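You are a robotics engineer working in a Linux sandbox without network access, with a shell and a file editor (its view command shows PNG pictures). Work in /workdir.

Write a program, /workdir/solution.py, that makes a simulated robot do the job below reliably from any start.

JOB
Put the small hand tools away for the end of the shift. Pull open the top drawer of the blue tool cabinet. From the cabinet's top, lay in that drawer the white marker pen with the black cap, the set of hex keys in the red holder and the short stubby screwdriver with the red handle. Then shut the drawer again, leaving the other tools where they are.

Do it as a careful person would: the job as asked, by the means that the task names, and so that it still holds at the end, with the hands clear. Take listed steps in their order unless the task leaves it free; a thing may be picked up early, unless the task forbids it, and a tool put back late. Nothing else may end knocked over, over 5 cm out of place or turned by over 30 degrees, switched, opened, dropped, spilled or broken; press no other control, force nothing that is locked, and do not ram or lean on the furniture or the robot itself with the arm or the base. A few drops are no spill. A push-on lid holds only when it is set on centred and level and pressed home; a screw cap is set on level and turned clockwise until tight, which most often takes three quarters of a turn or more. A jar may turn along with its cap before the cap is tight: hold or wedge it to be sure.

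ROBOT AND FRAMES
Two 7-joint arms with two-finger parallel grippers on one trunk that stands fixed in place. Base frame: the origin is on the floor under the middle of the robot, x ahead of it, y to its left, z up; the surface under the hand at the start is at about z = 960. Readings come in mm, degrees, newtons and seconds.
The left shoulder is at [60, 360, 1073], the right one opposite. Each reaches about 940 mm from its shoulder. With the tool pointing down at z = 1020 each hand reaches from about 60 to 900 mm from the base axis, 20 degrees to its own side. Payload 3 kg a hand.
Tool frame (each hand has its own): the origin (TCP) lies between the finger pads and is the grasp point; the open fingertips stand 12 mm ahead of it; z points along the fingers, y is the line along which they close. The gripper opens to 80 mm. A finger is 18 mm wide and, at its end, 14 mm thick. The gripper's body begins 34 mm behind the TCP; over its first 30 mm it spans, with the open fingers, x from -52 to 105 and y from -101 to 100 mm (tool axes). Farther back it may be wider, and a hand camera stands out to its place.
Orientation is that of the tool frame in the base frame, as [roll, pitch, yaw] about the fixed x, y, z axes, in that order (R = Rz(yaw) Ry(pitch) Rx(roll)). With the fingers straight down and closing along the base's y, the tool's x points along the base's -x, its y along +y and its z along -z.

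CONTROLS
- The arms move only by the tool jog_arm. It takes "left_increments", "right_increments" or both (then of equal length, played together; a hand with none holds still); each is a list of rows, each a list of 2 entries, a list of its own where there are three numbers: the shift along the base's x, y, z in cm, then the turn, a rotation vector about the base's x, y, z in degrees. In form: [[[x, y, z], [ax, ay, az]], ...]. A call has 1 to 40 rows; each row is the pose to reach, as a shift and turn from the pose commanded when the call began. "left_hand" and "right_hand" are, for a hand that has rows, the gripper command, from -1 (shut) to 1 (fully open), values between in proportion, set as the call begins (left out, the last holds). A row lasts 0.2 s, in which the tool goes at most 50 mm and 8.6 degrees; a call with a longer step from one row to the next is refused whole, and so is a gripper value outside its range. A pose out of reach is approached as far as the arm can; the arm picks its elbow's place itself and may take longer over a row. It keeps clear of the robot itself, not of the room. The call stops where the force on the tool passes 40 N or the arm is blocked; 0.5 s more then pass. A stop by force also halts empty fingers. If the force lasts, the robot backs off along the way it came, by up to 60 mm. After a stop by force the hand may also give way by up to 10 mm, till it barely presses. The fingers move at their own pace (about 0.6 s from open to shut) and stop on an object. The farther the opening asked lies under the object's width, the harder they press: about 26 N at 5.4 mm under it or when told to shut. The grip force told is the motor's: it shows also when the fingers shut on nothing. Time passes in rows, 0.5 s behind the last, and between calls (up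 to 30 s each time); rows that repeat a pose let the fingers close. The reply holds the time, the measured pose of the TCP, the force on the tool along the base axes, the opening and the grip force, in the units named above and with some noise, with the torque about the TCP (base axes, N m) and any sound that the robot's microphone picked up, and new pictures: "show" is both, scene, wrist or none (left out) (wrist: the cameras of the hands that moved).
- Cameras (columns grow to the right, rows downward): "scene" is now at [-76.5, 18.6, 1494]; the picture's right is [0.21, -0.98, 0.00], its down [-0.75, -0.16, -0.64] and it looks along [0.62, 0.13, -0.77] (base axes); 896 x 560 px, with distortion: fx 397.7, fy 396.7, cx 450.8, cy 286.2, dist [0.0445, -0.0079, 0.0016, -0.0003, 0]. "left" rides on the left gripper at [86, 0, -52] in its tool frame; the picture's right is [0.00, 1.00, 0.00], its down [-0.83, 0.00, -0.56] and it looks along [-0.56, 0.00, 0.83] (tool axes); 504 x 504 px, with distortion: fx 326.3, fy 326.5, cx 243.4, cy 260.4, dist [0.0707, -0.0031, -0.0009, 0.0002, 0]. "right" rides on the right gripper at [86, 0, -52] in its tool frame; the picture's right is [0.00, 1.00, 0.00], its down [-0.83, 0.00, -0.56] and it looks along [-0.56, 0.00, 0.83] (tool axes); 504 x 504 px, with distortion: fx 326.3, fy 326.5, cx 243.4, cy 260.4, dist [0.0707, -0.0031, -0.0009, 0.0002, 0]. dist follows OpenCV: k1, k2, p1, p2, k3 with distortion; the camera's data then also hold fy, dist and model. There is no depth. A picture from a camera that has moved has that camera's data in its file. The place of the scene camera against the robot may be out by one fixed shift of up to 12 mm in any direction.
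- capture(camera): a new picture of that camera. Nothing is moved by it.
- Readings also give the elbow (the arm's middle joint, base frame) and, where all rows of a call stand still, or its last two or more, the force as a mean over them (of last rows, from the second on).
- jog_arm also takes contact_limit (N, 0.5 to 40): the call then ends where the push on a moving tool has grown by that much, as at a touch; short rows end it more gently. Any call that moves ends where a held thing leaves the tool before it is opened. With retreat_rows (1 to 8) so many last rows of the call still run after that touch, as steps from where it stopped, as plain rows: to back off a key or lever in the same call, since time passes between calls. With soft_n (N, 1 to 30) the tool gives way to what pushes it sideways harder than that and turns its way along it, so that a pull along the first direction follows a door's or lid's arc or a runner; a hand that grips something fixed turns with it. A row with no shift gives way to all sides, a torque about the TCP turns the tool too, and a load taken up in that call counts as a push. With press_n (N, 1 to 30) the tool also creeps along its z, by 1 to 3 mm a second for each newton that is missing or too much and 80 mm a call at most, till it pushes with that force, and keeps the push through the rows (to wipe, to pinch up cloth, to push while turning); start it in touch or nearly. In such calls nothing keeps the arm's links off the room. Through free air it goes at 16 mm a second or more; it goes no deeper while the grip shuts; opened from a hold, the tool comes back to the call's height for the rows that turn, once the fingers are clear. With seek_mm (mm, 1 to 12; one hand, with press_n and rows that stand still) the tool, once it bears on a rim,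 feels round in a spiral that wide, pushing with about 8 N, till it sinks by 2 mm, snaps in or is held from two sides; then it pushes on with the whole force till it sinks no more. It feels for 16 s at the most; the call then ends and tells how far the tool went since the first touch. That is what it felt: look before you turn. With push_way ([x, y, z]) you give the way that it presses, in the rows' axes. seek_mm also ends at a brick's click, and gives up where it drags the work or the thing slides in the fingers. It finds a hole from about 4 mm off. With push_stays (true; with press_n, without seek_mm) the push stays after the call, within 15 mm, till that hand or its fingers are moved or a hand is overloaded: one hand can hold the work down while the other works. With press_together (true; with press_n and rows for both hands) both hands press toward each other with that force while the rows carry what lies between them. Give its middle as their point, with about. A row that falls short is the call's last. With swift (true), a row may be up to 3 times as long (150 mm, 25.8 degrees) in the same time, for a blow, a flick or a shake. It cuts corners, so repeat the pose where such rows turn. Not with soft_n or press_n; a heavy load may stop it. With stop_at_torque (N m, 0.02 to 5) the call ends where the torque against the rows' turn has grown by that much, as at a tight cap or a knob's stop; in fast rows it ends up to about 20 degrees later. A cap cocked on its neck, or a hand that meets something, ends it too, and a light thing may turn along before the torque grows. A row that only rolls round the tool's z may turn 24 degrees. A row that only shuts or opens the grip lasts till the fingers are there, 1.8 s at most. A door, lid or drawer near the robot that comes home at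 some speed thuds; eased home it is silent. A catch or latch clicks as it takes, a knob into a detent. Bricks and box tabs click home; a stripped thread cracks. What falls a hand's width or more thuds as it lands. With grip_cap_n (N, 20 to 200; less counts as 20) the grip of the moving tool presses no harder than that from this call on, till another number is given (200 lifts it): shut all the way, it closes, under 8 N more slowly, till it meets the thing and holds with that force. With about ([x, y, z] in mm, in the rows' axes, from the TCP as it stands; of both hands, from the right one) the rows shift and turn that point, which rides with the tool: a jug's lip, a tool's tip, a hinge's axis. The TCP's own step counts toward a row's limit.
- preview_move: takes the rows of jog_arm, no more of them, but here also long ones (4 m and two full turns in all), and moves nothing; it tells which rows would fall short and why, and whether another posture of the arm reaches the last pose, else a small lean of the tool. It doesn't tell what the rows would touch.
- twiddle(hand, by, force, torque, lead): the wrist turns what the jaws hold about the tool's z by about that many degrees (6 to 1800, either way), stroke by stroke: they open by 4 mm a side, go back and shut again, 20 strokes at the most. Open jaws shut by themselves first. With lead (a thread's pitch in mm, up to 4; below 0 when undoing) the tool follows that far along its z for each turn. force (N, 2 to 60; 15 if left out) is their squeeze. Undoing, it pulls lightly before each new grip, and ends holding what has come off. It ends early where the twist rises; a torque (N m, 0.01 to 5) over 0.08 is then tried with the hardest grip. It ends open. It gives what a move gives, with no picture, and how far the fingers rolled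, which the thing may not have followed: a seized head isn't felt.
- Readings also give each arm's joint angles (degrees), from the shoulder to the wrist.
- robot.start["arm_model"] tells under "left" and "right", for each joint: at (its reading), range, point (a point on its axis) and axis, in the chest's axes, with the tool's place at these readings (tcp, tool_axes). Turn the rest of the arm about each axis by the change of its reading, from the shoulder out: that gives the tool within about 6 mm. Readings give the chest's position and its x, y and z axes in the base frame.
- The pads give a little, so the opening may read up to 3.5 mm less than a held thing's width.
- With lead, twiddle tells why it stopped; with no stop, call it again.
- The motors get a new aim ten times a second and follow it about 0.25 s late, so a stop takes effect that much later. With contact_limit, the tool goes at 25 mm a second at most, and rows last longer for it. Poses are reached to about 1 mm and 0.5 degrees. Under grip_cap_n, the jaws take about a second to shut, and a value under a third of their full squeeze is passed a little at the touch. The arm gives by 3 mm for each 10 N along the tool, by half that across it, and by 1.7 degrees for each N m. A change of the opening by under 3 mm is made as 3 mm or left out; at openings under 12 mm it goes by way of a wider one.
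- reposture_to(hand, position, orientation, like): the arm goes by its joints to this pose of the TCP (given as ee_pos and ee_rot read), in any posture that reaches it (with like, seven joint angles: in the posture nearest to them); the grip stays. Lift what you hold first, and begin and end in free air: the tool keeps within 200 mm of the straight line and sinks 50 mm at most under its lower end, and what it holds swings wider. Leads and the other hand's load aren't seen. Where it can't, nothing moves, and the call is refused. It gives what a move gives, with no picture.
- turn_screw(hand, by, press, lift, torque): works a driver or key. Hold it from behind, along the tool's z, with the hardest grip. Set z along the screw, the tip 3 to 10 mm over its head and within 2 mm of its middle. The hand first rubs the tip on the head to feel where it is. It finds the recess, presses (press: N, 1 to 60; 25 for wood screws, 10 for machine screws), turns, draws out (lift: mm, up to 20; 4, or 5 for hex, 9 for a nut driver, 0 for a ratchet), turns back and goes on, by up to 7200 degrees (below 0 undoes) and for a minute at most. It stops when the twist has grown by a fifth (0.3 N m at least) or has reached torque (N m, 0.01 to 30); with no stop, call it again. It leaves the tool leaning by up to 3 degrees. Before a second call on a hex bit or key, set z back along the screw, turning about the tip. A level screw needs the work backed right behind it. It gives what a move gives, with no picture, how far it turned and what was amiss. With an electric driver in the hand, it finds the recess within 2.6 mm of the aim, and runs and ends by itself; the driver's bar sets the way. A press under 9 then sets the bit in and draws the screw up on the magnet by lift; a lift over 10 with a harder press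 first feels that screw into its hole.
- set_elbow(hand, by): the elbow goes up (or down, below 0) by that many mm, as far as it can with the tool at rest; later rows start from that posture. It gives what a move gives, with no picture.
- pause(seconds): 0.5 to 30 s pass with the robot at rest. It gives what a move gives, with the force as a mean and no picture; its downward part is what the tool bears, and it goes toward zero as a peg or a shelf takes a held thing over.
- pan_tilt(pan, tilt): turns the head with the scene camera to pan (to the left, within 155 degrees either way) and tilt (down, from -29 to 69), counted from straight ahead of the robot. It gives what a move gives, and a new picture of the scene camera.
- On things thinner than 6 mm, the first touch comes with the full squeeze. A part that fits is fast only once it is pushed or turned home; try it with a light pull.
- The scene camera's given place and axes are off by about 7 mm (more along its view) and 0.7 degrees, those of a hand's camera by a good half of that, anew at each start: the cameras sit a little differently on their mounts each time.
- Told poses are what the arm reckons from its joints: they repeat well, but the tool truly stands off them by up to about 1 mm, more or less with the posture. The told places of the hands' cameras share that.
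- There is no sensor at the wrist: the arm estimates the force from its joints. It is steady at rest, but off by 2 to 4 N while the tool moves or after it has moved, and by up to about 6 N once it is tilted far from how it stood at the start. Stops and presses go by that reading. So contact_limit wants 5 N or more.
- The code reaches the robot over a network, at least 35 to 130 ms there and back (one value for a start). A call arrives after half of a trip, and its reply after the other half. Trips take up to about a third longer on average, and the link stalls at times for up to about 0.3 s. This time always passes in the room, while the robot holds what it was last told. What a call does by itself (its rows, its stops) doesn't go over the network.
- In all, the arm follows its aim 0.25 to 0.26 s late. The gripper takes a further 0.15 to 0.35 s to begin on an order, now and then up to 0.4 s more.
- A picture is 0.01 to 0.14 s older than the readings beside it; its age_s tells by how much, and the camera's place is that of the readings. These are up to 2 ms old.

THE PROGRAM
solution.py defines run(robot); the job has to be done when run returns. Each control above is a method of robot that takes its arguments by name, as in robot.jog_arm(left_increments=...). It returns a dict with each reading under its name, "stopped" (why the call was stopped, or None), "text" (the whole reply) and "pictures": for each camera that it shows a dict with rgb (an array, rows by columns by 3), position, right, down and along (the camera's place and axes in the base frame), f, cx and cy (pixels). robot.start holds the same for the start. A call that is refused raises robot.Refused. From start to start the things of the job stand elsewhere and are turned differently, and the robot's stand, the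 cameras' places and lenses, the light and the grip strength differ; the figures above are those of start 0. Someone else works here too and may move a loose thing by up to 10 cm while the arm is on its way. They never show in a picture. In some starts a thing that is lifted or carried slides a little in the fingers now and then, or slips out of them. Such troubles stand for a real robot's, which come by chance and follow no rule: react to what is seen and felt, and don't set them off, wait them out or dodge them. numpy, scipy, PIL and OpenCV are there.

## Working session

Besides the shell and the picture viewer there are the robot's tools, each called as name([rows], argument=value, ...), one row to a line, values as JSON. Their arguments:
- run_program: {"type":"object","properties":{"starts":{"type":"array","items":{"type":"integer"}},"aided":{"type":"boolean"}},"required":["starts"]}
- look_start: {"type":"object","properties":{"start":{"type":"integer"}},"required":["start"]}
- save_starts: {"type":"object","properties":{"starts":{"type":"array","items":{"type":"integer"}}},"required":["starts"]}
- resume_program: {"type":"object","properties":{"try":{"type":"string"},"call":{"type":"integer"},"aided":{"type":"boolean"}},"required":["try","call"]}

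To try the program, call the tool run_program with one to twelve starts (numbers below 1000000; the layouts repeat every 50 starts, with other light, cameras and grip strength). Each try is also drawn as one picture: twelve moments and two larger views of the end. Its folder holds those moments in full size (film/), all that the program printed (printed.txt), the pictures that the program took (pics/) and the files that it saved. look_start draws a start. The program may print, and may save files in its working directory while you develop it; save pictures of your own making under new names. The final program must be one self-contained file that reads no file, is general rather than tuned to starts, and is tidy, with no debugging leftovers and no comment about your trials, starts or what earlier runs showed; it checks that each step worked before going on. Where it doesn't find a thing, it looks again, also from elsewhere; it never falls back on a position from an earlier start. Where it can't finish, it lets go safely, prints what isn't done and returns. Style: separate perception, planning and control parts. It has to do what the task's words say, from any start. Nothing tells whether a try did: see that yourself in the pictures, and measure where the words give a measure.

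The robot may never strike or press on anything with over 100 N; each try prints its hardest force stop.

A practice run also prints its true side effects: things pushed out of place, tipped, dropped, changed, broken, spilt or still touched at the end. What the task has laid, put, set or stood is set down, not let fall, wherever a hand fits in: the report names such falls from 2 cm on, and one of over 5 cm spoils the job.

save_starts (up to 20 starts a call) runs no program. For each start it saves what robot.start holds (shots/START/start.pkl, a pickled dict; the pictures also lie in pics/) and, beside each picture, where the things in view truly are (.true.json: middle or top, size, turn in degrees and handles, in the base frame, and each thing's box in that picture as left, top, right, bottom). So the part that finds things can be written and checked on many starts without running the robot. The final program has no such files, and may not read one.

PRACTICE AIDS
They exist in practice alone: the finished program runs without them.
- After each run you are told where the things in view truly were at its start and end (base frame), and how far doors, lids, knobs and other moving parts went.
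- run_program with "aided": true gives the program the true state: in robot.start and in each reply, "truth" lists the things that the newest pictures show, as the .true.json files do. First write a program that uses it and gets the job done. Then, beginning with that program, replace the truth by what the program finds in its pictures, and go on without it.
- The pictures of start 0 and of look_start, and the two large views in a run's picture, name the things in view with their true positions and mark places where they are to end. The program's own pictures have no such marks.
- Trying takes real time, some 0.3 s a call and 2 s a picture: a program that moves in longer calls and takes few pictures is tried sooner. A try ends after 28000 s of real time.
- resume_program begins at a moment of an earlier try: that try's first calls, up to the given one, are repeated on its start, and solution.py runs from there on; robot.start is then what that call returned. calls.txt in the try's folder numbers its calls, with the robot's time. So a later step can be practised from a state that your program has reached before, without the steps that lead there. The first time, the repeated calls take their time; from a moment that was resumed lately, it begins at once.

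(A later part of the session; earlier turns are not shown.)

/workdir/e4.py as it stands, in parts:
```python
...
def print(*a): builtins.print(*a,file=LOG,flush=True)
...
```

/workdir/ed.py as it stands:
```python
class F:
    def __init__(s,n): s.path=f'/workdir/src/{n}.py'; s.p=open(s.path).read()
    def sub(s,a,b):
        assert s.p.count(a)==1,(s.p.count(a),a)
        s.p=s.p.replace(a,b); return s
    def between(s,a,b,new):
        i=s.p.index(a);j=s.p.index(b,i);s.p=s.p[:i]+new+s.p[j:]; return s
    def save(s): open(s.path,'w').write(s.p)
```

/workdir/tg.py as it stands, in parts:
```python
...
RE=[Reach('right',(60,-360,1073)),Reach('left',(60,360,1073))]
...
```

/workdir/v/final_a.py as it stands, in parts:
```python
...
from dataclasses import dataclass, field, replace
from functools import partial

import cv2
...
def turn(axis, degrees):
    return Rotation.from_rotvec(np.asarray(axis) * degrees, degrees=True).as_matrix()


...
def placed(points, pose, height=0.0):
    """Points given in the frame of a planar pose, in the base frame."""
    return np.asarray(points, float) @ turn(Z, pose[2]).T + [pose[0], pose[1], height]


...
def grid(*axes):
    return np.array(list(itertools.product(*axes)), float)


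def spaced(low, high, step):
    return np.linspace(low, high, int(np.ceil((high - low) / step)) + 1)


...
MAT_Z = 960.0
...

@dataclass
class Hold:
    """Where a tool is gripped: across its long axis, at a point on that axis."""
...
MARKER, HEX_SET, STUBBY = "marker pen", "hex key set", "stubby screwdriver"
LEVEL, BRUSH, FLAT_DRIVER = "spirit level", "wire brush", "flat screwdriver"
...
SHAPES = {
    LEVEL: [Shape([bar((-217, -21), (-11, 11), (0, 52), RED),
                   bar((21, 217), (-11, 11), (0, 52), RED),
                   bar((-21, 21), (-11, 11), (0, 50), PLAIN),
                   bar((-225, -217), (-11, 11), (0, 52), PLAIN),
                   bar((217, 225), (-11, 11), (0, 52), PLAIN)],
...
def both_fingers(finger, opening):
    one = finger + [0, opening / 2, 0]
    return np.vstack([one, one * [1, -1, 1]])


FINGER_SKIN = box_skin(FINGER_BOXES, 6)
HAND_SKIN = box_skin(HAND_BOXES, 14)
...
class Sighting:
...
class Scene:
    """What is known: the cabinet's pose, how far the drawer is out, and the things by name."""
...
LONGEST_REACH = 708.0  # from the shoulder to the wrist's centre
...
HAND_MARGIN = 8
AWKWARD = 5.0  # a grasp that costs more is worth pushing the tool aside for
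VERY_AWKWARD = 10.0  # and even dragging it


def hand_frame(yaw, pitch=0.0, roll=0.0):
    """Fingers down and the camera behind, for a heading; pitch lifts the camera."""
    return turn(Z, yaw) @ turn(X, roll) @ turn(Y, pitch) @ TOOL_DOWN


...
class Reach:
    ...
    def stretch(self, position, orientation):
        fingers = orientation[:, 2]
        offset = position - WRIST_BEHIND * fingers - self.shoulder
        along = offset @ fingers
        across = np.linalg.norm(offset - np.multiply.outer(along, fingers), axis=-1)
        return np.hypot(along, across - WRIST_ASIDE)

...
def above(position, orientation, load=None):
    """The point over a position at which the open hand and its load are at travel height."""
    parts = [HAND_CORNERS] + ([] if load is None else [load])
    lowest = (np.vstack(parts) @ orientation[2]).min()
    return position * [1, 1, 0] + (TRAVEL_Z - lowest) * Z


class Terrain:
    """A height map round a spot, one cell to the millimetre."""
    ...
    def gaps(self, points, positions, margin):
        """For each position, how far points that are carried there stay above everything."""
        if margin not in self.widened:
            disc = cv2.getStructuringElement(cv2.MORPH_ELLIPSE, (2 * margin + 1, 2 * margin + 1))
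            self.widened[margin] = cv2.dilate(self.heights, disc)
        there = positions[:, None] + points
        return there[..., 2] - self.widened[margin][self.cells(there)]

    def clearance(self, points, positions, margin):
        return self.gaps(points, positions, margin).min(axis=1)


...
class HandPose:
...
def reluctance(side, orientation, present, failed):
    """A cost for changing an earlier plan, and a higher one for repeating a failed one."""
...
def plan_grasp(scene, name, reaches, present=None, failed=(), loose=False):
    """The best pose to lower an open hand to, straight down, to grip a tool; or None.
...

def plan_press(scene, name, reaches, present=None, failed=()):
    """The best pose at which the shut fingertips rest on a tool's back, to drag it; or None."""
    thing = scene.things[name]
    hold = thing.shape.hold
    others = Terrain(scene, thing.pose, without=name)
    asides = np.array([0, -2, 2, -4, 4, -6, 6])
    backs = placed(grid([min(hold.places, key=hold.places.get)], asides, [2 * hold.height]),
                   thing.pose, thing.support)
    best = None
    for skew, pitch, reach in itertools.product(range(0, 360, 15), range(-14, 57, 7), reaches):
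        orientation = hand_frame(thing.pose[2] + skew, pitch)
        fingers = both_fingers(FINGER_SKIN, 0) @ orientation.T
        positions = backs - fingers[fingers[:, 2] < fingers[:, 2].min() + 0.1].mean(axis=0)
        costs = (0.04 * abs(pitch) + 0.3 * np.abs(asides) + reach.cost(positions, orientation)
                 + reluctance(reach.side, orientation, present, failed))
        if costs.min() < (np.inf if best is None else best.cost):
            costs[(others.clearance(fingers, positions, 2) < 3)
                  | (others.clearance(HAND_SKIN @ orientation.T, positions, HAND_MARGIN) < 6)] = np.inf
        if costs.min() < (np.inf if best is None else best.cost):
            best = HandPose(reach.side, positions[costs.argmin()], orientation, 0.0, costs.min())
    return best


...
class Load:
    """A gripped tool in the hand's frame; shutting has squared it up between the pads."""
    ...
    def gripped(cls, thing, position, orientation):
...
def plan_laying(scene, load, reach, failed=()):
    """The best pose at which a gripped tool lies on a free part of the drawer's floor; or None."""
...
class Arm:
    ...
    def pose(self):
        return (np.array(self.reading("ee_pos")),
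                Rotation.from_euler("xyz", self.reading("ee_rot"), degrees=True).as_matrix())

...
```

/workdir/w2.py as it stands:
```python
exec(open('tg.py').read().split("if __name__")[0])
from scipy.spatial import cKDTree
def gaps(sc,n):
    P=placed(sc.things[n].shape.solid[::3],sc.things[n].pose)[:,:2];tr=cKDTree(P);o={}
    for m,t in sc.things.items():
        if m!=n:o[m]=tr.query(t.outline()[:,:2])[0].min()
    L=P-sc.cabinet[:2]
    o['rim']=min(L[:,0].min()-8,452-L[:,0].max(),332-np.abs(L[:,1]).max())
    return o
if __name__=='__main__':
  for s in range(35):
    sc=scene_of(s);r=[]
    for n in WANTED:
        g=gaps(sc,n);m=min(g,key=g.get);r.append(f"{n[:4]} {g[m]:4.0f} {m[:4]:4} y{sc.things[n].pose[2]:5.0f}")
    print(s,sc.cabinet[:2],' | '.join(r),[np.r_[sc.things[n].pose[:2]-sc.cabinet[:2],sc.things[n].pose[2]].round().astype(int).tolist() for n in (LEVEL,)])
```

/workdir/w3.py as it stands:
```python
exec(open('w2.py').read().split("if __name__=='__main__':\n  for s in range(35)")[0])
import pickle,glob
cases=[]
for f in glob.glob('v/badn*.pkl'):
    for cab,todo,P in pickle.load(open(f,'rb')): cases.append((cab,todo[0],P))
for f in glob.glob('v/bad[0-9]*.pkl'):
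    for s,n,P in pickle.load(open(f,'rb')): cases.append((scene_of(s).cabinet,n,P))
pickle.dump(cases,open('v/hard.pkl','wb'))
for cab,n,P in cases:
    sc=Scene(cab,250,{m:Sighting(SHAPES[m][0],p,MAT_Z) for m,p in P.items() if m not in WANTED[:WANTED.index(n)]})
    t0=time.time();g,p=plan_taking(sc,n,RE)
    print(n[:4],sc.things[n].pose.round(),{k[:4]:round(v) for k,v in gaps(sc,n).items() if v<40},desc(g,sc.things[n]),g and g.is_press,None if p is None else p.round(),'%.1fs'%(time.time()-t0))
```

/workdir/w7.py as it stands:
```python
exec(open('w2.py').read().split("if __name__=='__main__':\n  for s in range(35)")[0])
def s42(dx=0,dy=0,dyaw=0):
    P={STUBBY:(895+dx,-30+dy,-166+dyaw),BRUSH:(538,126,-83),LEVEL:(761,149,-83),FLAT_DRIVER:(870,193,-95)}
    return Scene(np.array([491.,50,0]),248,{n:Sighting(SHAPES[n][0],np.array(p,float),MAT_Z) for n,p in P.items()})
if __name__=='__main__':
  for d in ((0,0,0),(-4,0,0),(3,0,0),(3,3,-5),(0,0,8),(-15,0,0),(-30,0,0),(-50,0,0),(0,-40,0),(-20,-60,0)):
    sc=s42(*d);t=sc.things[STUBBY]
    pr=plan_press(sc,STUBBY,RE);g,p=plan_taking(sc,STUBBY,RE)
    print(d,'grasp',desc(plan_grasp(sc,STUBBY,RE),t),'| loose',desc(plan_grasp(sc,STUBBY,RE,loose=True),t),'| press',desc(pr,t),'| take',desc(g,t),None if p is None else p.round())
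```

```bash
cd /workdir && python - <<'E'
from ed import F
f=F('p2')
f.between('def plan_press(','@dataclass\nclass Load','''def plan_presses(scene, name, reaches, present=None, failed=()):
    """Poses at which the shut fingertips rest on a tool's back to drag it, the best first."""
    thing = scene.things[name]
    hold = thing.shape.hold
    others = Terrain(scene, thing.pose, without=name)
    spots = grid(list(hold.places)[:3], (0, -2, 2, -4, 4, -6, 6), [2 * hold.height])
    spot_costs = np.array([hold.places[place] + 0.3 * abs(aside) for place, aside, _ in spots])
    backs = placed(spots, thing.pose, thing.support)
    presses = []
    for skew, pitch, reach in itertools.product(range(0, 360, 15), range(-14, 57, 7), reaches):
        orientation = hand_frame(thing.pose[2] + skew, pitch)
        fingers = both_fingers(FINGER_SKIN, 0) @ orientation.T
        positions = backs - fingers[fingers[:, 2] < fingers[:, 2].min() + 0.1].mean(axis=0)
        costs = (0.04 * abs(pitch) + spot_costs + reach.cost(positions, orientation)
                 + reluctance(reach.side, orientation, present, failed))
        if costs.min() < np.inf:
            costs[(others.clearance(fingers, positions, 2) < 3)
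                  | (others.clearance(HAND_SKIN @ orientation.T, positions, HAND_MARGIN) < 6)] = np.inf
        if costs.min() < np.inf:
            presses.append(HandPose(reach.side, positions[costs.argmin()], orientation, 0.0, costs.min()))
    return sorted(presses, key=lambda press: press.cost)[:60]


def plan_shift(scene, name, reaches, contacts, ways, to_beat):
    """One of the contacts and a push across the mat after which a grasp costs less; or None."""
    thing = scene.things[name]
    others = Terrain(scene, thing.pose, without=name)
    outline = thing.outline() + Z
    touching = (others.gaps(outline, np.zeros((1, 3)), 2) < 0).sum()

    def can_follow(contact, shifts):
        reach = next(reach for reach in reaches if reach.side == contact.side)
        positions, orientation = contact.position + shifts, contact.orientation
        fingers = both_fingers(FINGER_SKIN, 0 if contact.is_press else thing.shape.hold.width + 14)
        return (reach.stretch(above(positions[-1], orientation), orientation) < LONGEST_REACH
                and others.clearance(fingers @ orientation.T, positions[2:], 1).min() > 0
                and others.clearance(HAND_SKIN @ orientation.T, positions, HAND_MARGIN).min() > 2)

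    best = None
    for distance in SHIFT_DISTANCES:
        for way in ways:
            shifts = np.outer(spaced(0, distance, 4), way / np.linalg.norm(way))
            if (others.gaps(outline, shifts, 0) < 0).sum(axis=1).max() > touching:
                continue
            contact = next((contact for contact in contacts if can_follow(contact, shifts)), None)
            if contact is None or contact.is_press and distance < 20:
                continue
            moved = replace(thing, pose=thing.pose + shifts[-1])
            grasp = plan_grasp(replace(scene, things={**scene.things, name: moved}), name, reaches)
            if grasp and grasp.cost + 0.02 * distance < to_beat:
                best, to_beat = (contact, shifts[-1]), grasp.cost + 0.02 * distance
        if best and to_beat < AWKWARD:
            break
    return best


def plan_taking(scene, name, reaches, present=None, failed=()):
    """A grasp (None if there is none) and None; or a way to touch the tool and a push to free it."""
    grasp = plan_grasp(scene, name, reaches, present, failed)
    cost = np.inf if grasp is None else grasp.cost
    shift = None
    if cost > AWKWARD:
        loose = plan_grasp(scene, name, reaches, present, failed, loose=True)
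        if loose:
            ways = np.outer((1, -1), loose.orientation[:, 1] * [1, 1, 0])
            shift = plan_shift(scene, name, reaches, [loose], ways, cost - AWKWARD / 2)
    if cost > VERY_AWKWARD and shift is None:
        ways = [turn(Z, scene.cabinet[2] + angle)[:, 0] for angle in np.arange(0, 360, 22.5)]
        presses = plan_presses(scene, name, reaches, present, failed)
        shift = plan_shift(scene, name, reaches, presses, ways, cost - VERY_AWKWARD / 2)
    return shift or (grasp, None)


''')
f.sub('VERY_AWKWARD = 10.0  # and even dragging it\n','VERY_AWKWARD = 10.0  # and even dragging it\nSHIFT_DISTANCES = (10, 20, 35, 60, 100, 150)\n')
f.save()
F('p0').sub('from functools import partial\n','').save()
E
sed -i 's/pr=plan_press(sc,STUBBY,RE);/pr=(plan_presses(sc,STUBBY,RE)+[None])[0];t0=time.time();/; s/None if p is None else p.round())/None if p is None else p.round(),"%.1fs"%(time.time()-t0))/' w7.py; python w7.py; python w3.py
```

```text
(0, 0, 0) grasp NONE | loose NONE | press r c5.1 p56 r0 k0 o-18 | take r c5.8 p56 r0 k15 o-18 [-23. -55.   0.] 5.8s
(-4, 0, 0) grasp NONE | loose r c11.1 p42 r-24 k-12 o10 | press r c4.9 p56 r0 k0 o-18 | take r c11.1 p42 r-24 k-12 o10 [   3. -100.   -0.] 2.6s
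(3, 0, 0) grasp NONE | loose NONE | press r c5.3 p56 r0 k0 o-18 | take r c6.0 p49 r0 k0 o-18 [-38. -92.   0.] 6.5s
(3, 3, -5) grasp NONE | loose NONE | press r c5.4 p56 r0 k0 o-18 | take r c5.7 p56 r0 k15 o-18 [-38. -92.   0.] 6.6s
(0, 0, 8) grasp NONE | loose NONE | press r c5.3 p56 r0 k-15 o-18 | take r c6.0 p49 r0 k0 o-18 [-23. -55.   0.] 7.5s
(-15, 0, 0) grasp r c8.1 p42 r-6 k12 o14 | loose r c5.5 p42 r-6 k0 o14 | press r c4.6 p49 r0 k0 o-18 | take r c8.1 p42 r-6 k12 o14 None 2.9s
(-30, 0, 0) grasp r c10.3 p35 r0 k0 o14 | loose r c4.9 p35 r0 k0 o14 | press r c4.3 p42 r0 k0 o-18 | take r c4.9 p35 r0 k0 o14 [ 15. -58.   0.] 2.2s
(-50, 0, 0) grasp NONE | loose r c9.0 p35 r-6 k12 o14 | press r c4.6 p35 r0 k0 o-18 | take r c9.0 p35 r-6 k12 o14 [ 26. -54.  -0.] 2.6s
(0, -40, 0) grasp r c7.5 p42 r0 k0 o14 | loose r c5.1 p42 r0 k0 o14 | press r c4.3 p56 r0 k0 o-18 | take r c7.5 p42 r0 k0 o14 None 2.1s
(-20, -60, 0) grasp r c3.9 p35 r0 k0 o14 | loose r c3.2 p42 r0 k0 o14 | press r c3.6 p42 r0 k0 o-18 | take r c3.9 p35 r0 k0 o14 None 0.4s
stub [842. -29. 125.] {'spir': 30} r c3.8 p28 r0 k75 o-18 True [  -0. -150.    0.] 10.2s
stub [ 909.   85. -101.] {'flat': 37, 'rim': 11} l c3.8 p49 r0 k-75 o-18 True [  0. 150.   0.] 9.6s
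stub [915.  80. -83.] {'flat': 34, 'rim': 14} l c3.8 p49 r-0 k-90 o-18 True [  0. 150.   0.] 10.8s
stub [749. -31. -95.] {'spir': 18} r c1.9 p-14 r0 k-60 o-18 True [  -0. -150.    0.] 18.2s
stub [670. -44. -71.] {'spir': 5} r c1.3 p0 r0 k-75 o-18 True [35.  0.  0.] 9.9s
stub [ 911.  -55. -110.] {'rim': 3} r c5.5 p56 r0 k-75 o-18 True [-139.  -57.    0.] 11.5s
```

```bash
cd /workdir && cat > mc3.py <<'E'
# Monte Carlo: far-back stubby, rolling drags, noisy estimates
exec(open('w2.py').read().split("if __name__=='__main__':\n  for s in range(35)")[0])
import pickle
rng=np.random.default_rng(int(sys.argv[1]));bad=[];N=int(sys.argv[2]);steps=[];n=STUBBY;T0=time.time()
def ok(sc,r=0,g=0):
    G=gaps(sc,n);return G.pop('rim')>=r and min(G.values())>=g
for i in range(N):
    if time.time()-T0>float(sys.argv[3]): break
    cab=np.array([rng.choice([441.,491,491]),rng.choice([0,50,100,150]),0]);lx=rng.uniform(172,282);ly=99 if rng.random()<0.7 else 66
    P={BRUSH:(47,76,-83),LEVEL:(lx,ly,-83),FLAT_DRIVER:(lx+109,ly+44,-95)}
    sc=Scene(cab,248,{m:Sighting(SHAPES[m][0],np.array(p,float)+cab,MAT_Z) for m,p in P.items()})
    while True:
        sc.things[n]=Sighting(SHAPES[n][0],cab+[rng.uniform(300,440),rng.uniform(-280,160),rng.uniform(-180,180)],MAT_Z)
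        if ok(sc,1,15) and np.hypot(*sc.things[n].pose[:2])<935: break
    t=sc.things[n];p0=t.pose.copy();k=0;none=0;tr=[]
    while k<14:
        k+=1
        est=replace(sc,things={**sc.things,n:replace(t,pose=t.pose+rng.normal(0,[2,2,3]))})
        g,push=plan_taking(est,n,RE)
        if g is None: k=99;break
        if push is None:
            L=Load.gripped(t,g.position,g.orientation)
            if plan_laying(sc,L,RE[g.side=='left']) is None: k=98
            break
        tr.append(('P' if g.is_press else 'C')+str(push[:2].round().astype(int).tolist()))
        if g.is_press:
            ax=turn(Z,t.pose[2]);l=push@ax;f=min(1,30/(abs(l[1])+1e-9));push=ax@(l*[f,0.4*f,0])
        else: push=push*0.7
        for _ in range(10):
            t.pose=t.pose+push/10
            if not ok(sc,0,0.5): t.pose=t.pose-push/10;break
    steps.append(k)
    if k>5: print(k,'cab',cab[:2],'lev',round(lx),ly,p0.round(),'->',t.pose.round(),tr[:7],flush=True)
    if k>13: bad.append((cab,n,{**{m:x.pose for m,x in sc.things.items()},n:t.pose}))
print(len(steps),np.unique(steps,return_counts=True))
pickle.dump(bad,open(f'v/far{sys.argv[1]}.pkl','wb'))
E
export OMP_NUM_THREADS=1 OPENBLAS_NUM_THREADS=1; (python mc3.py 1 300 450 > v/m1.txt 2>&1 & python mc3.py 2 300 450 > v/m2.txt 2>&1; wait); cat v/m1.txt v/m2.txt
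```

```text
6 cab [491.  50.] lev 241 66 [916. -46. -85.] -> [ 806. -154.  -85.] ['P[-57, -139]', 'P[-106, -106]', 'P[-106, -106]', 'C[-60, 7]', 'C[-60, -6]']
86 (array([1, 2, 3, 4, 5, 6]), array([67, 11,  4,  2,  1,  1]))
14 cab [491.   0.] lev 265 66 [ 911.   72. -102.] -> [ 906.  197. -102.] ['P[0, 150]', 'P[0, 150]', 'P[0, 150]', 'P[0, 150]', 'P[0, 100]', 'P[0, 150]', 'P[0, 150]']
99 cab [491. 150.] lev 282 66 [915. 192. -86.] -> [915. 192. -86.] []
134 (array([ 1,  2,  3,  4,  5, 14, 99]), array([105,  21,   3,   2,   1,   1,   1]))
```

```bash
cd /workdir && cat build.sh && awk 'length>105 {print FILENAME": "FNR}' src/p[0-4].py; wc -l src/*.py; cat src/p2.py
```

```text
cd /workdir; cat src/p0.py src/p1.py src/p2.py src/p3.py src/p4.py > solution.py
[ "$1" = final ] || cat src/dev.py >> solution.py
python -m py_compile solution.py
src/p2.py: 246
   97 src/dev.py
  274 src/p0.py
  444 src/p1.py
  367 src/p2.py
  171 src/p3.py
  389 src/p4.py
 1742 total
# ======================================================================================
# Planning
# ======================================================================================

LONGEST_REACH = 708.0  # from the shoulder to the wrist's centre
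SHORTEST_REACH = 300.0
TWIST_RANGE = (-105.0, 195.0)  # of the right hand against its arm's plane; the left is mirrored
TRAVEL_Z = MAT_Z + 72  # the hand and its load pass above this, clear of the tallest tool
MARGIN_COSTS = {8: 0.0, 5: 0.8, 3: 2.0, 2: 3.5}  # sideways clearance of the fingers
LAYING_MARGIN_COSTS = {42: 0.0, 32: 0.4, 22: 0.9, 14: 1.8, 8: 3.2}  # and of a tool in the drawer
HAND_MARGIN = 8
AWKWARD = 5.0  # a grasp that costs more is worth pushing the tool aside for
VERY_AWKWARD = 10.0  # and even dragging it
SHIFT_DISTANCES = (10, 20, 35, 60, 100, 150)


def hand_frame(yaw, pitch=0.0, roll=0.0):
    """Fingers down and the camera behind, for a heading; pitch lifts the camera."""
    return turn(Z, yaw) @ turn(X, roll) @ turn(Y, pitch) @ TOOL_DOWN


def angle_between(one, other):
    return np.degrees(np.arccos(np.clip((np.sum(one * other) - 1) / 2, -1, 1)))


def lean_and_heading(orientation):
    """A hand's orientation as a heading with the fingers down, then a lean (rotation vector)."""
    axis = np.cross(-Z, orientation[:, 2])
    angle = np.degrees(np.arctan2(np.linalg.norm(axis), -orientation[2, 2]))
    lean = axis / (np.linalg.norm(axis) + 1e-9) * angle
    upright = turn(lean, -1) @ orientation
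    return lean, np.degrees(np.arctan2(-upright[1, 0], -upright[0, 0]))


class Reach:
    """Which poses one arm can take, by the distance of its wrist and the twist of its hand."""

    def __init__(self, side, shoulder):
        self.side = side
        self.shoulder = np.asarray(shoulder, float)
        self.sign = 1 if side == "right" else -1

    def stretch(self, position, orientation):
        fingers = orientation[:, 2]
        offset = position - WRIST_BEHIND * fingers - self.shoulder
        along = offset @ fingers
        across = np.linalg.norm(offset - np.multiply.outer(along, fingers), axis=-1)
        return np.hypot(along, across - WRIST_ASIDE)

    def heading(self, position, orientation):
        """The hand's heading, wound the way the last joint has to take, and its twist."""
        wrist = position - WRIST_BEHIND * orientation[:, 2] - self.shoulder
        plane = np.degrees(np.arctan2(wrist[1], wrist[0]))
        middle = np.mean(TWIST_RANGE)
        twist = wrapped(self.sign * (lean_and_heading(orientation)[1] - plane) - middle) + middle
        return plane + self.sign * twist, twist

    def posture(self, position, orientation):
        """Rough joint angles for a pose with the elbow on top."""
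        heading, twist = self.heading(position, orientation)
        return [self.sign * heading - twist, 0, 0, 110, 0, 75, -twist]

    def cost(self, positions, orientation):
        """What speaks against going to each of some neighbouring positions from above."""
        _, twist = self.heading(positions[0], orientation)
        if not TWIST_RANGE[0] < twist < TWIST_RANGE[1]:
            return np.full(len(positions), np.inf)
        longest = self.stretch(above(positions, orientation), orientation)
        shortest = self.stretch(positions, orientation)
        cost = (0.06 * np.maximum(longest - LONGEST_REACH + 25, 0) + 0.002 * longest
                + 0.01 * np.maximum(SHORTEST_REACH + 80 - shortest, 0) + 0.003 * abs(twist)
                + 0.04 * max(abs(twist - np.mean(TWIST_RANGE)) - 130, 0))
        return np.where((longest > LONGEST_REACH) | (shortest < SHORTEST_REACH), np.inf, cost)

    def pulled_in(self, position, orientation):
        """The position, moved level towards the shoulder until it is within easy reach."""
        position = np.array(position, float)
        inward = (self.shoulder - position) * [1, 1, 0]
        for share in np.linspace(0, 0.5, 101):
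            if self.stretch(position + share * inward, orientation) < LONGEST_REACH - 10:
                break
        return position + share * inward

    def path(self, start, end, step):
        """Poses from one pose to another on a straight line, eased at both ends."""
        leans = [lean_and_heading(orientation)[0] for _, orientation in (start, end)]
        headings = [self.heading(*pose)[0] for pose in (start, end)]
        swing = abs(headings[1] - headings[0]) + np.linalg.norm(leans[1] - leans[0])
        return [(start[0] + share * (end[0] - start[0]),
                 turn(leans[0] + share * (leans[1] - leans[0]), 1)
                 @ hand_frame(headings[0] + share * (headings[1] - headings[0])))
                for share in eased(max(np.linalg.norm(end[0] - start[0]) / step, swing / 7.5))]


def eased(steps):
    """Shares of a way, none longer than 1 / steps, the first and last ones shorter."""
    speeds = np.r_[0.3, 0.7, np.ones(int(np.ceil(max(steps - 2, 0)))), 0.7, 0.3]
    return np.cumsum(speeds) / speeds.sum()


def above(position, orientation, load=None):
    """The point over a position at which the open hand and its load are at travel height."""
    parts = [HAND_CORNERS] + ([] if load is None else [load])
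    lowest = (np.vstack(parts) @ orientation[2]).min()
    return position * [1, 1, 0] + (TRAVEL_Z - lowest) * Z


class Terrain:
    """A height map round a spot, one cell to the millimetre."""
    RADIUS = 300

    def __init__(self, scene, middle, without=None):
        self.corner = np.asarray(middle[:2]) - self.RADIUS
        cells = np.indices((2 * self.RADIUS, 2 * self.RADIUS)).transpose(1, 2, 0) + 0.5
        local = (cells + self.corner - scene.cabinet[:2]) @ turn(Z, scene.cabinet[2])[:2, :2]
        x, y = local[..., 0], np.abs(local[..., 1])
        on_top = (x > 0) & (x < TOP_DEPTH) & (y < TOP_HALF_WIDTH)
        on_mat = (x > RIM_WIDTH) & (x < TOP_DEPTH - RIM_WIDTH) & (y < TOP_HALF_WIDTH - RIM_WIDTH)
        in_drawer = (x < 0) & (x > PANEL_THICKNESS - scene.opening) & (y < DRAWER_HALF_WIDTH)
        self.heights = np.select([on_mat, on_top, in_drawer], [MAT_Z, RIM_Z, DRAWER_FLOOR_Z],
                                 DRAWER_EDGE_Z).astype(np.float32)
        for name, thing in scene.things.items():
            if name != without:
                points = placed(thing.shape.solid, thing.pose, thing.support)
                np.maximum.at(self.heights, self.cells(points), points[:, 2] + 2)
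        self.widened = {}

    def cells(self, points):
        cells = np.clip((points[..., :2] - self.corner).astype(np.intp), 0, 2 * self.RADIUS - 1)
        return cells[..., 0], cells[..., 1]

    def gaps(self, points, positions, margin):
        """For each position, how far points that are carried there stay above everything."""
        if margin not in self.widened:
            disc = cv2.getStructuringElement(cv2.MORPH_ELLIPSE, (2 * margin + 1, 2 * margin + 1))
            self.widened[margin] = cv2.dilate(self.heights, disc)
        there = positions[:, None] + points
        return there[..., 2] - self.widened[margin][self.cells(there)]

    def clearance(self, points, positions, margin):
        return self.gaps(points, positions, margin).min(axis=1)


@dataclass
class HandPose:
    side: str
    position: np.ndarray
    orientation: np.ndarray
    opening: float
    cost: float

    @property
    def is_press(self):
        return self.opening == 0

    def is_near(self, other):
        return (self.side == other.side and np.linalg.norm(self.position - other.position) < 30
                and angle_between(self.orientation, other.orientation) < 20)


def reluctance(side, orientation, present, failed):
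    """A cost for changing an earlier plan, and a higher one for repeating a failed one."""
    cost = 0.0
    if present is not None:
        cost += 1.5 if side != present.side else 0.012 * angle_between(orientation, present.orientation)
    for pose in failed:
        if pose.side == side:
            cost += 3 * max(1 - angle_between(orientation, pose.orientation) / 30, 0)
    return cost


def plan_grasp(scene, name, reaches, present=None, failed=(), loose=False):
    """The best pose to lower an open hand to, straight down, to grip a tool; or None.

    A loose grasp only has to bring the fingertips down on both sides of the tool.
    """
    thing = scene.things[name]
    hold = thing.shape.hold
    everything, others = Terrain(scene, thing.pose), Terrain(scene, thing.pose, without=name)
    axis = turn(Z, thing.pose[2])[:, 0]
    depths = hold.loose_bites if loose else hold.bites
    choices = list(itertools.product(hold.places, depths))
    spots = placed([[place, 0, hold.height] for place, _ in choices], thing.pose, thing.support)
    bites = np.array([bite for _, bite in choices])
    grip_costs = np.array([hold.places[place] + 0.6 * depths.index(bite) ** 2
                           for place, bite in choices])

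    attitudes = [(0.04 * abs(pitch - 14) + 0.09 * abs(roll) + 0.12 * abs(skew), way, skew, pitch, roll)
                 for way in (0, 180) for skew in (0, -12, 12, -24, 24, -36, 36)
                 for pitch in range(-28, 43, 7)
                 for roll in range(-hold.most_roll, hold.most_roll + 1, hold.most_roll // 4)]
    best = None
    for attitude_cost, way, skew, pitch, roll in sorted(attitudes):
        bound = np.inf if best is None else best.cost
        if attitude_cost >= bound:
            break
        orientation = hand_frame(thing.pose[2] + way + skew, pitch, roll)
        forward = np.cross(axis, orientation[:, 1])
        forward *= np.sign(forward @ orientation[:, 2]) / np.linalg.norm(forward)
        positions = spots - np.outer(np.abs(forward @ orientation) @ PAD_CORNER - bites, forward)
        side_costs = np.array([reach.cost(positions, orientation)
                               + reluctance(reach.side, orientation, present, failed)
                               for reach in reaches])
        costs = attitude_cost + grip_costs + side_costs.min(axis=0)
        open_to = np.nonzero(costs < bound)[0]
        if len(open_to):
            shut = both_fingers(FINGER_SKIN, hold.width) @ orientation.T
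            open_to = open_to[others.clearance(shut, positions[open_to], 1) > 0.3]
        if len(open_to):
            hand = HAND_SKIN @ orientation.T
            open_to = open_to[everything.clearance(hand, positions[open_to], HAND_MARGIN) > 4]
        if not len(open_to):
            continue
        for gap in (14, 19, 10, 7, 4.5, 3):
            opening = min(hold.width + 2 * gap, OPEN_WIDTH)
            fingers = both_fingers(FINGER_SKIN, opening) @ orientation.T
            for margin, margin_cost in MARGIN_COSTS.items():
                fits = open_to[everything.clearance(fingers, positions[open_to], margin) > 0.3]
                if len(fits):
                    pick = fits[costs[fits].argmin()]
                    if best is None or costs[pick] + margin_cost < best.cost:
                        best = HandPose(reaches[side_costs[:, pick].argmin()].side, positions[pick],
                                        orientation, opening, costs[pick] + margin_cost)
    return best


def plan_presses(scene, name, reaches, present=None, failed=()):
    """Poses at which the shut fingertips rest on a tool's back to drag it, the best first."""
    thing = scene.things[name]
    hold = thing.shape.hold
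    others = Terrain(scene, thing.pose, without=name)
    spots = grid(list(hold.places)[:3], (0, -2, 2, -4, 4, -6, 6), [2 * hold.height])
    spot_costs = np.array([hold.places[place] + 0.3 * abs(aside) for place, aside, _ in spots])
    backs = placed(spots, thing.pose, thing.support)
    presses = []
    for skew, pitch, reach in itertools.product(range(0, 360, 15), range(-14, 57, 7), reaches):
        orientation = hand_frame(thing.pose[2] + skew, pitch)
        fingers = both_fingers(FINGER_SKIN, 0) @ orientation.T
        positions = backs - fingers[fingers[:, 2] < fingers[:, 2].min() + 0.1].mean(axis=0)
        costs = (0.04 * abs(pitch) + spot_costs + reach.cost(positions, orientation)
                 + reluctance(reach.side, orientation, present, failed))
        if costs.min() < np.inf:
            costs[(others.clearance(fingers, positions, 2) < 3)
                  | (others.clearance(HAND_SKIN @ orientation.T, positions, HAND_MARGIN) < 6)] = np.inf
        if costs.min() < np.inf:
            presses.append(HandPose(reach.side, positions[costs.argmin()], orientation, 0.0, costs.min()))
    return sorted(presses, key=lambda press: press.cost)[:60]


def plan_shift(scene, name, reaches, contacts, ways, to_beat):
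    """One of the contacts and a push across the mat after which a grasp costs less; or None."""
    thing = scene.things[name]
    others = Terrain(scene, thing.pose, without=name)
    outline = thing.outline() + Z
    touching = (others.gaps(outline, np.zeros((1, 3)), 2) < 0).sum()

    def can_follow(contact, shifts):
        reach = next(reach for reach in reaches if reach.side == contact.side)
        positions, orientation = contact.position + shifts, contact.orientation
        fingers = both_fingers(FINGER_SKIN, 0 if contact.is_press else thing.shape.hold.width + 14)
        return (reach.stretch(above(positions[-1], orientation), orientation) < LONGEST_REACH
                and others.clearance(fingers @ orientation.T, positions[2:], 1).min() > 0
                and others.clearance(HAND_SKIN @ orientation.T, positions, HAND_MARGIN).min() > 2)

    best = None
    for distance in SHIFT_DISTANCES:
        for way in ways:
            shifts = np.outer(spaced(0, distance, 4), way / np.linalg.norm(way))
            if (others.gaps(outline, shifts, 0) < 0).sum(axis=1).max() > touching:
                continue
            contact = next((contact for contact in contacts if can_follow(contact, shifts)), None)
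            if contact is None or contact.is_press and distance < 20:
                continue
            moved = replace(thing, pose=thing.pose + shifts[-1])
            grasp = plan_grasp(replace(scene, things={**scene.things, name: moved}), name, reaches)
            if grasp and grasp.cost + 0.02 * distance < to_beat:
                best, to_beat = (contact, shifts[-1]), grasp.cost + 0.02 * distance
        if best and to_beat < AWKWARD:
            break
    return best


def plan_taking(scene, name, reaches, present=None, failed=()):
    """A grasp (None if there is none) and None; or a way to touch the tool and a push to free it."""
    grasp = plan_grasp(scene, name, reaches, present, failed)
    cost = np.inf if grasp is None else grasp.cost
    shift = None
    if cost > AWKWARD:
        loose = plan_grasp(scene, name, reaches, present, failed, loose=True)
        if loose:
            ways = np.outer((1, -1), loose.orientation[:, 1] * [1, 1, 0])
            shift = plan_shift(scene, name, reaches, [loose], ways, cost - AWKWARD / 2)
    if cost > VERY_AWKWARD and shift is None:
        ways = [turn(Z, scene.cabinet[2] + angle)[:, 0] for angle in np.arange(0, 360, 22.5)]
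        presses = plan_presses(scene, name, reaches, present, failed)
        shift = plan_shift(scene, name, reaches, presses, ways, cost - VERY_AWKWARD / 2)
    return shift or (grasp, None)


@dataclass
class Load:
    """A gripped tool in the hand's frame; shutting has squared it up between the pads."""
    shape: Shape
    origin: np.ndarray
    axes: np.ndarray
    sureness: float

    @classmethod
    def gripped(cls, thing, position, orientation):
        hold = thing.shape.hold
        along = turn(Z, thing.pose[2])[:, 0] @ orientation
        middle = (placed([[0, 0, hold.height]], thing.pose, thing.support)[0] - position) @ orientation
        squared = along * [1, 0, 1] / np.hypot(along[0], along[2])
        held_at = -middle @ along
        up = np.cross(squared, Y) * -np.sign(squared[0])
        origin = (middle + held_at * along) * [1, 0, 1] - held_at * squared - hold.height * up
        return cls(thing.shape, origin, np.array([squared, np.cross(up, squared), up]).T, thing.sureness)

    def outline(self):
        points = np.vstack([self.shape.outline, self.shape.outline * [1, 1, 0]])
        return points @ self.axes.T + self.origin

    @property
    def level_pitch(self):
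        """The pitch of the hand at which the tool is level."""
        return np.degrees(np.arctan2(self.axes[0, 2], -self.axes[2, 2]))

    def lying(self, position, orientation, support):
        """Where the tool lies after it is set down with the hand in that pose."""
        along = orientation @ self.axes[:, 0]
        middle = position + orientation @ (self.origin + self.shape.hold.height * self.axes[:, 2])
        pose = np.array([*middle[:2], np.degrees(np.arctan2(along[1], along[0]))])
        return Sighting(self.shape, pose, support, match=0.6, sureness=self.sureness)


def plan_laying(scene, load, reach, failed=()):
    """The best pose at which a gripped tool lies on a free part of the drawer's floor; or None."""
    middle = placed([[-scene.opening / 2, 0, 0]], scene.cabinet)[0]
    terrain = Terrain(scene, middle)
    opening = min(load.shape.hold.width + 16, OPEN_WIDTH)
    slots = grid(np.arange(70 - scene.opening, -60, 6), np.arange(-170, 171, 17), [0])
    underside = load.origin - load.axes[:, 0] * (load.origin @ load.axes[:, 0])
    best = None
    for slope, way in itertools.product((0, -7, 7, -14, 14, -21, 21), (0, 180)):
        orientation = hand_frame(scene.cabinet[2] + way, load.level_pitch + slope)
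        height = DRAWER_FLOOR_Z - underside @ orientation[2]
        positions = placed(slots, scene.cabinet, height)
        costs = (0.15 * abs(slope) + way / 90 + 0.004 * np.abs(slots[:, 1])
                 + np.concatenate([reach.cost(position[None], orientation) for position in positions]))
        for pose in failed:
            costs += 4 * (np.abs(positions[:, 1] - pose.position[1]) < 45)
        flat = load.outline() @ orientation.T * [1, 1, 0] + (DRAWER_FLOOR_Z + 1 - height) * Z
        lower = np.vstack([flat[::3], both_fingers(FINGER_SKIN, opening) @ orientation.T + 8 * Z])
        hand = HAND_SKIN @ orientation.T
        for margin, margin_cost in LAYING_MARGIN_COSTS.items():
            open_to = np.nonzero(costs + margin_cost < (np.inf if best is None else best.cost))[0]
            if len(open_to):
                open_to = open_to[terrain.clearance(lower, positions[open_to], margin) > 0]
            if len(open_to):
                open_to = open_to[terrain.clearance(hand, positions[open_to], min(margin, 14)) > 4]
            if len(open_to):
                pick = open_to[costs[open_to].argmin()]
                best = HandPose(reach.side, positions[pick], orientation, opening,
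                                costs[pick] + margin_cost)
    return best
```

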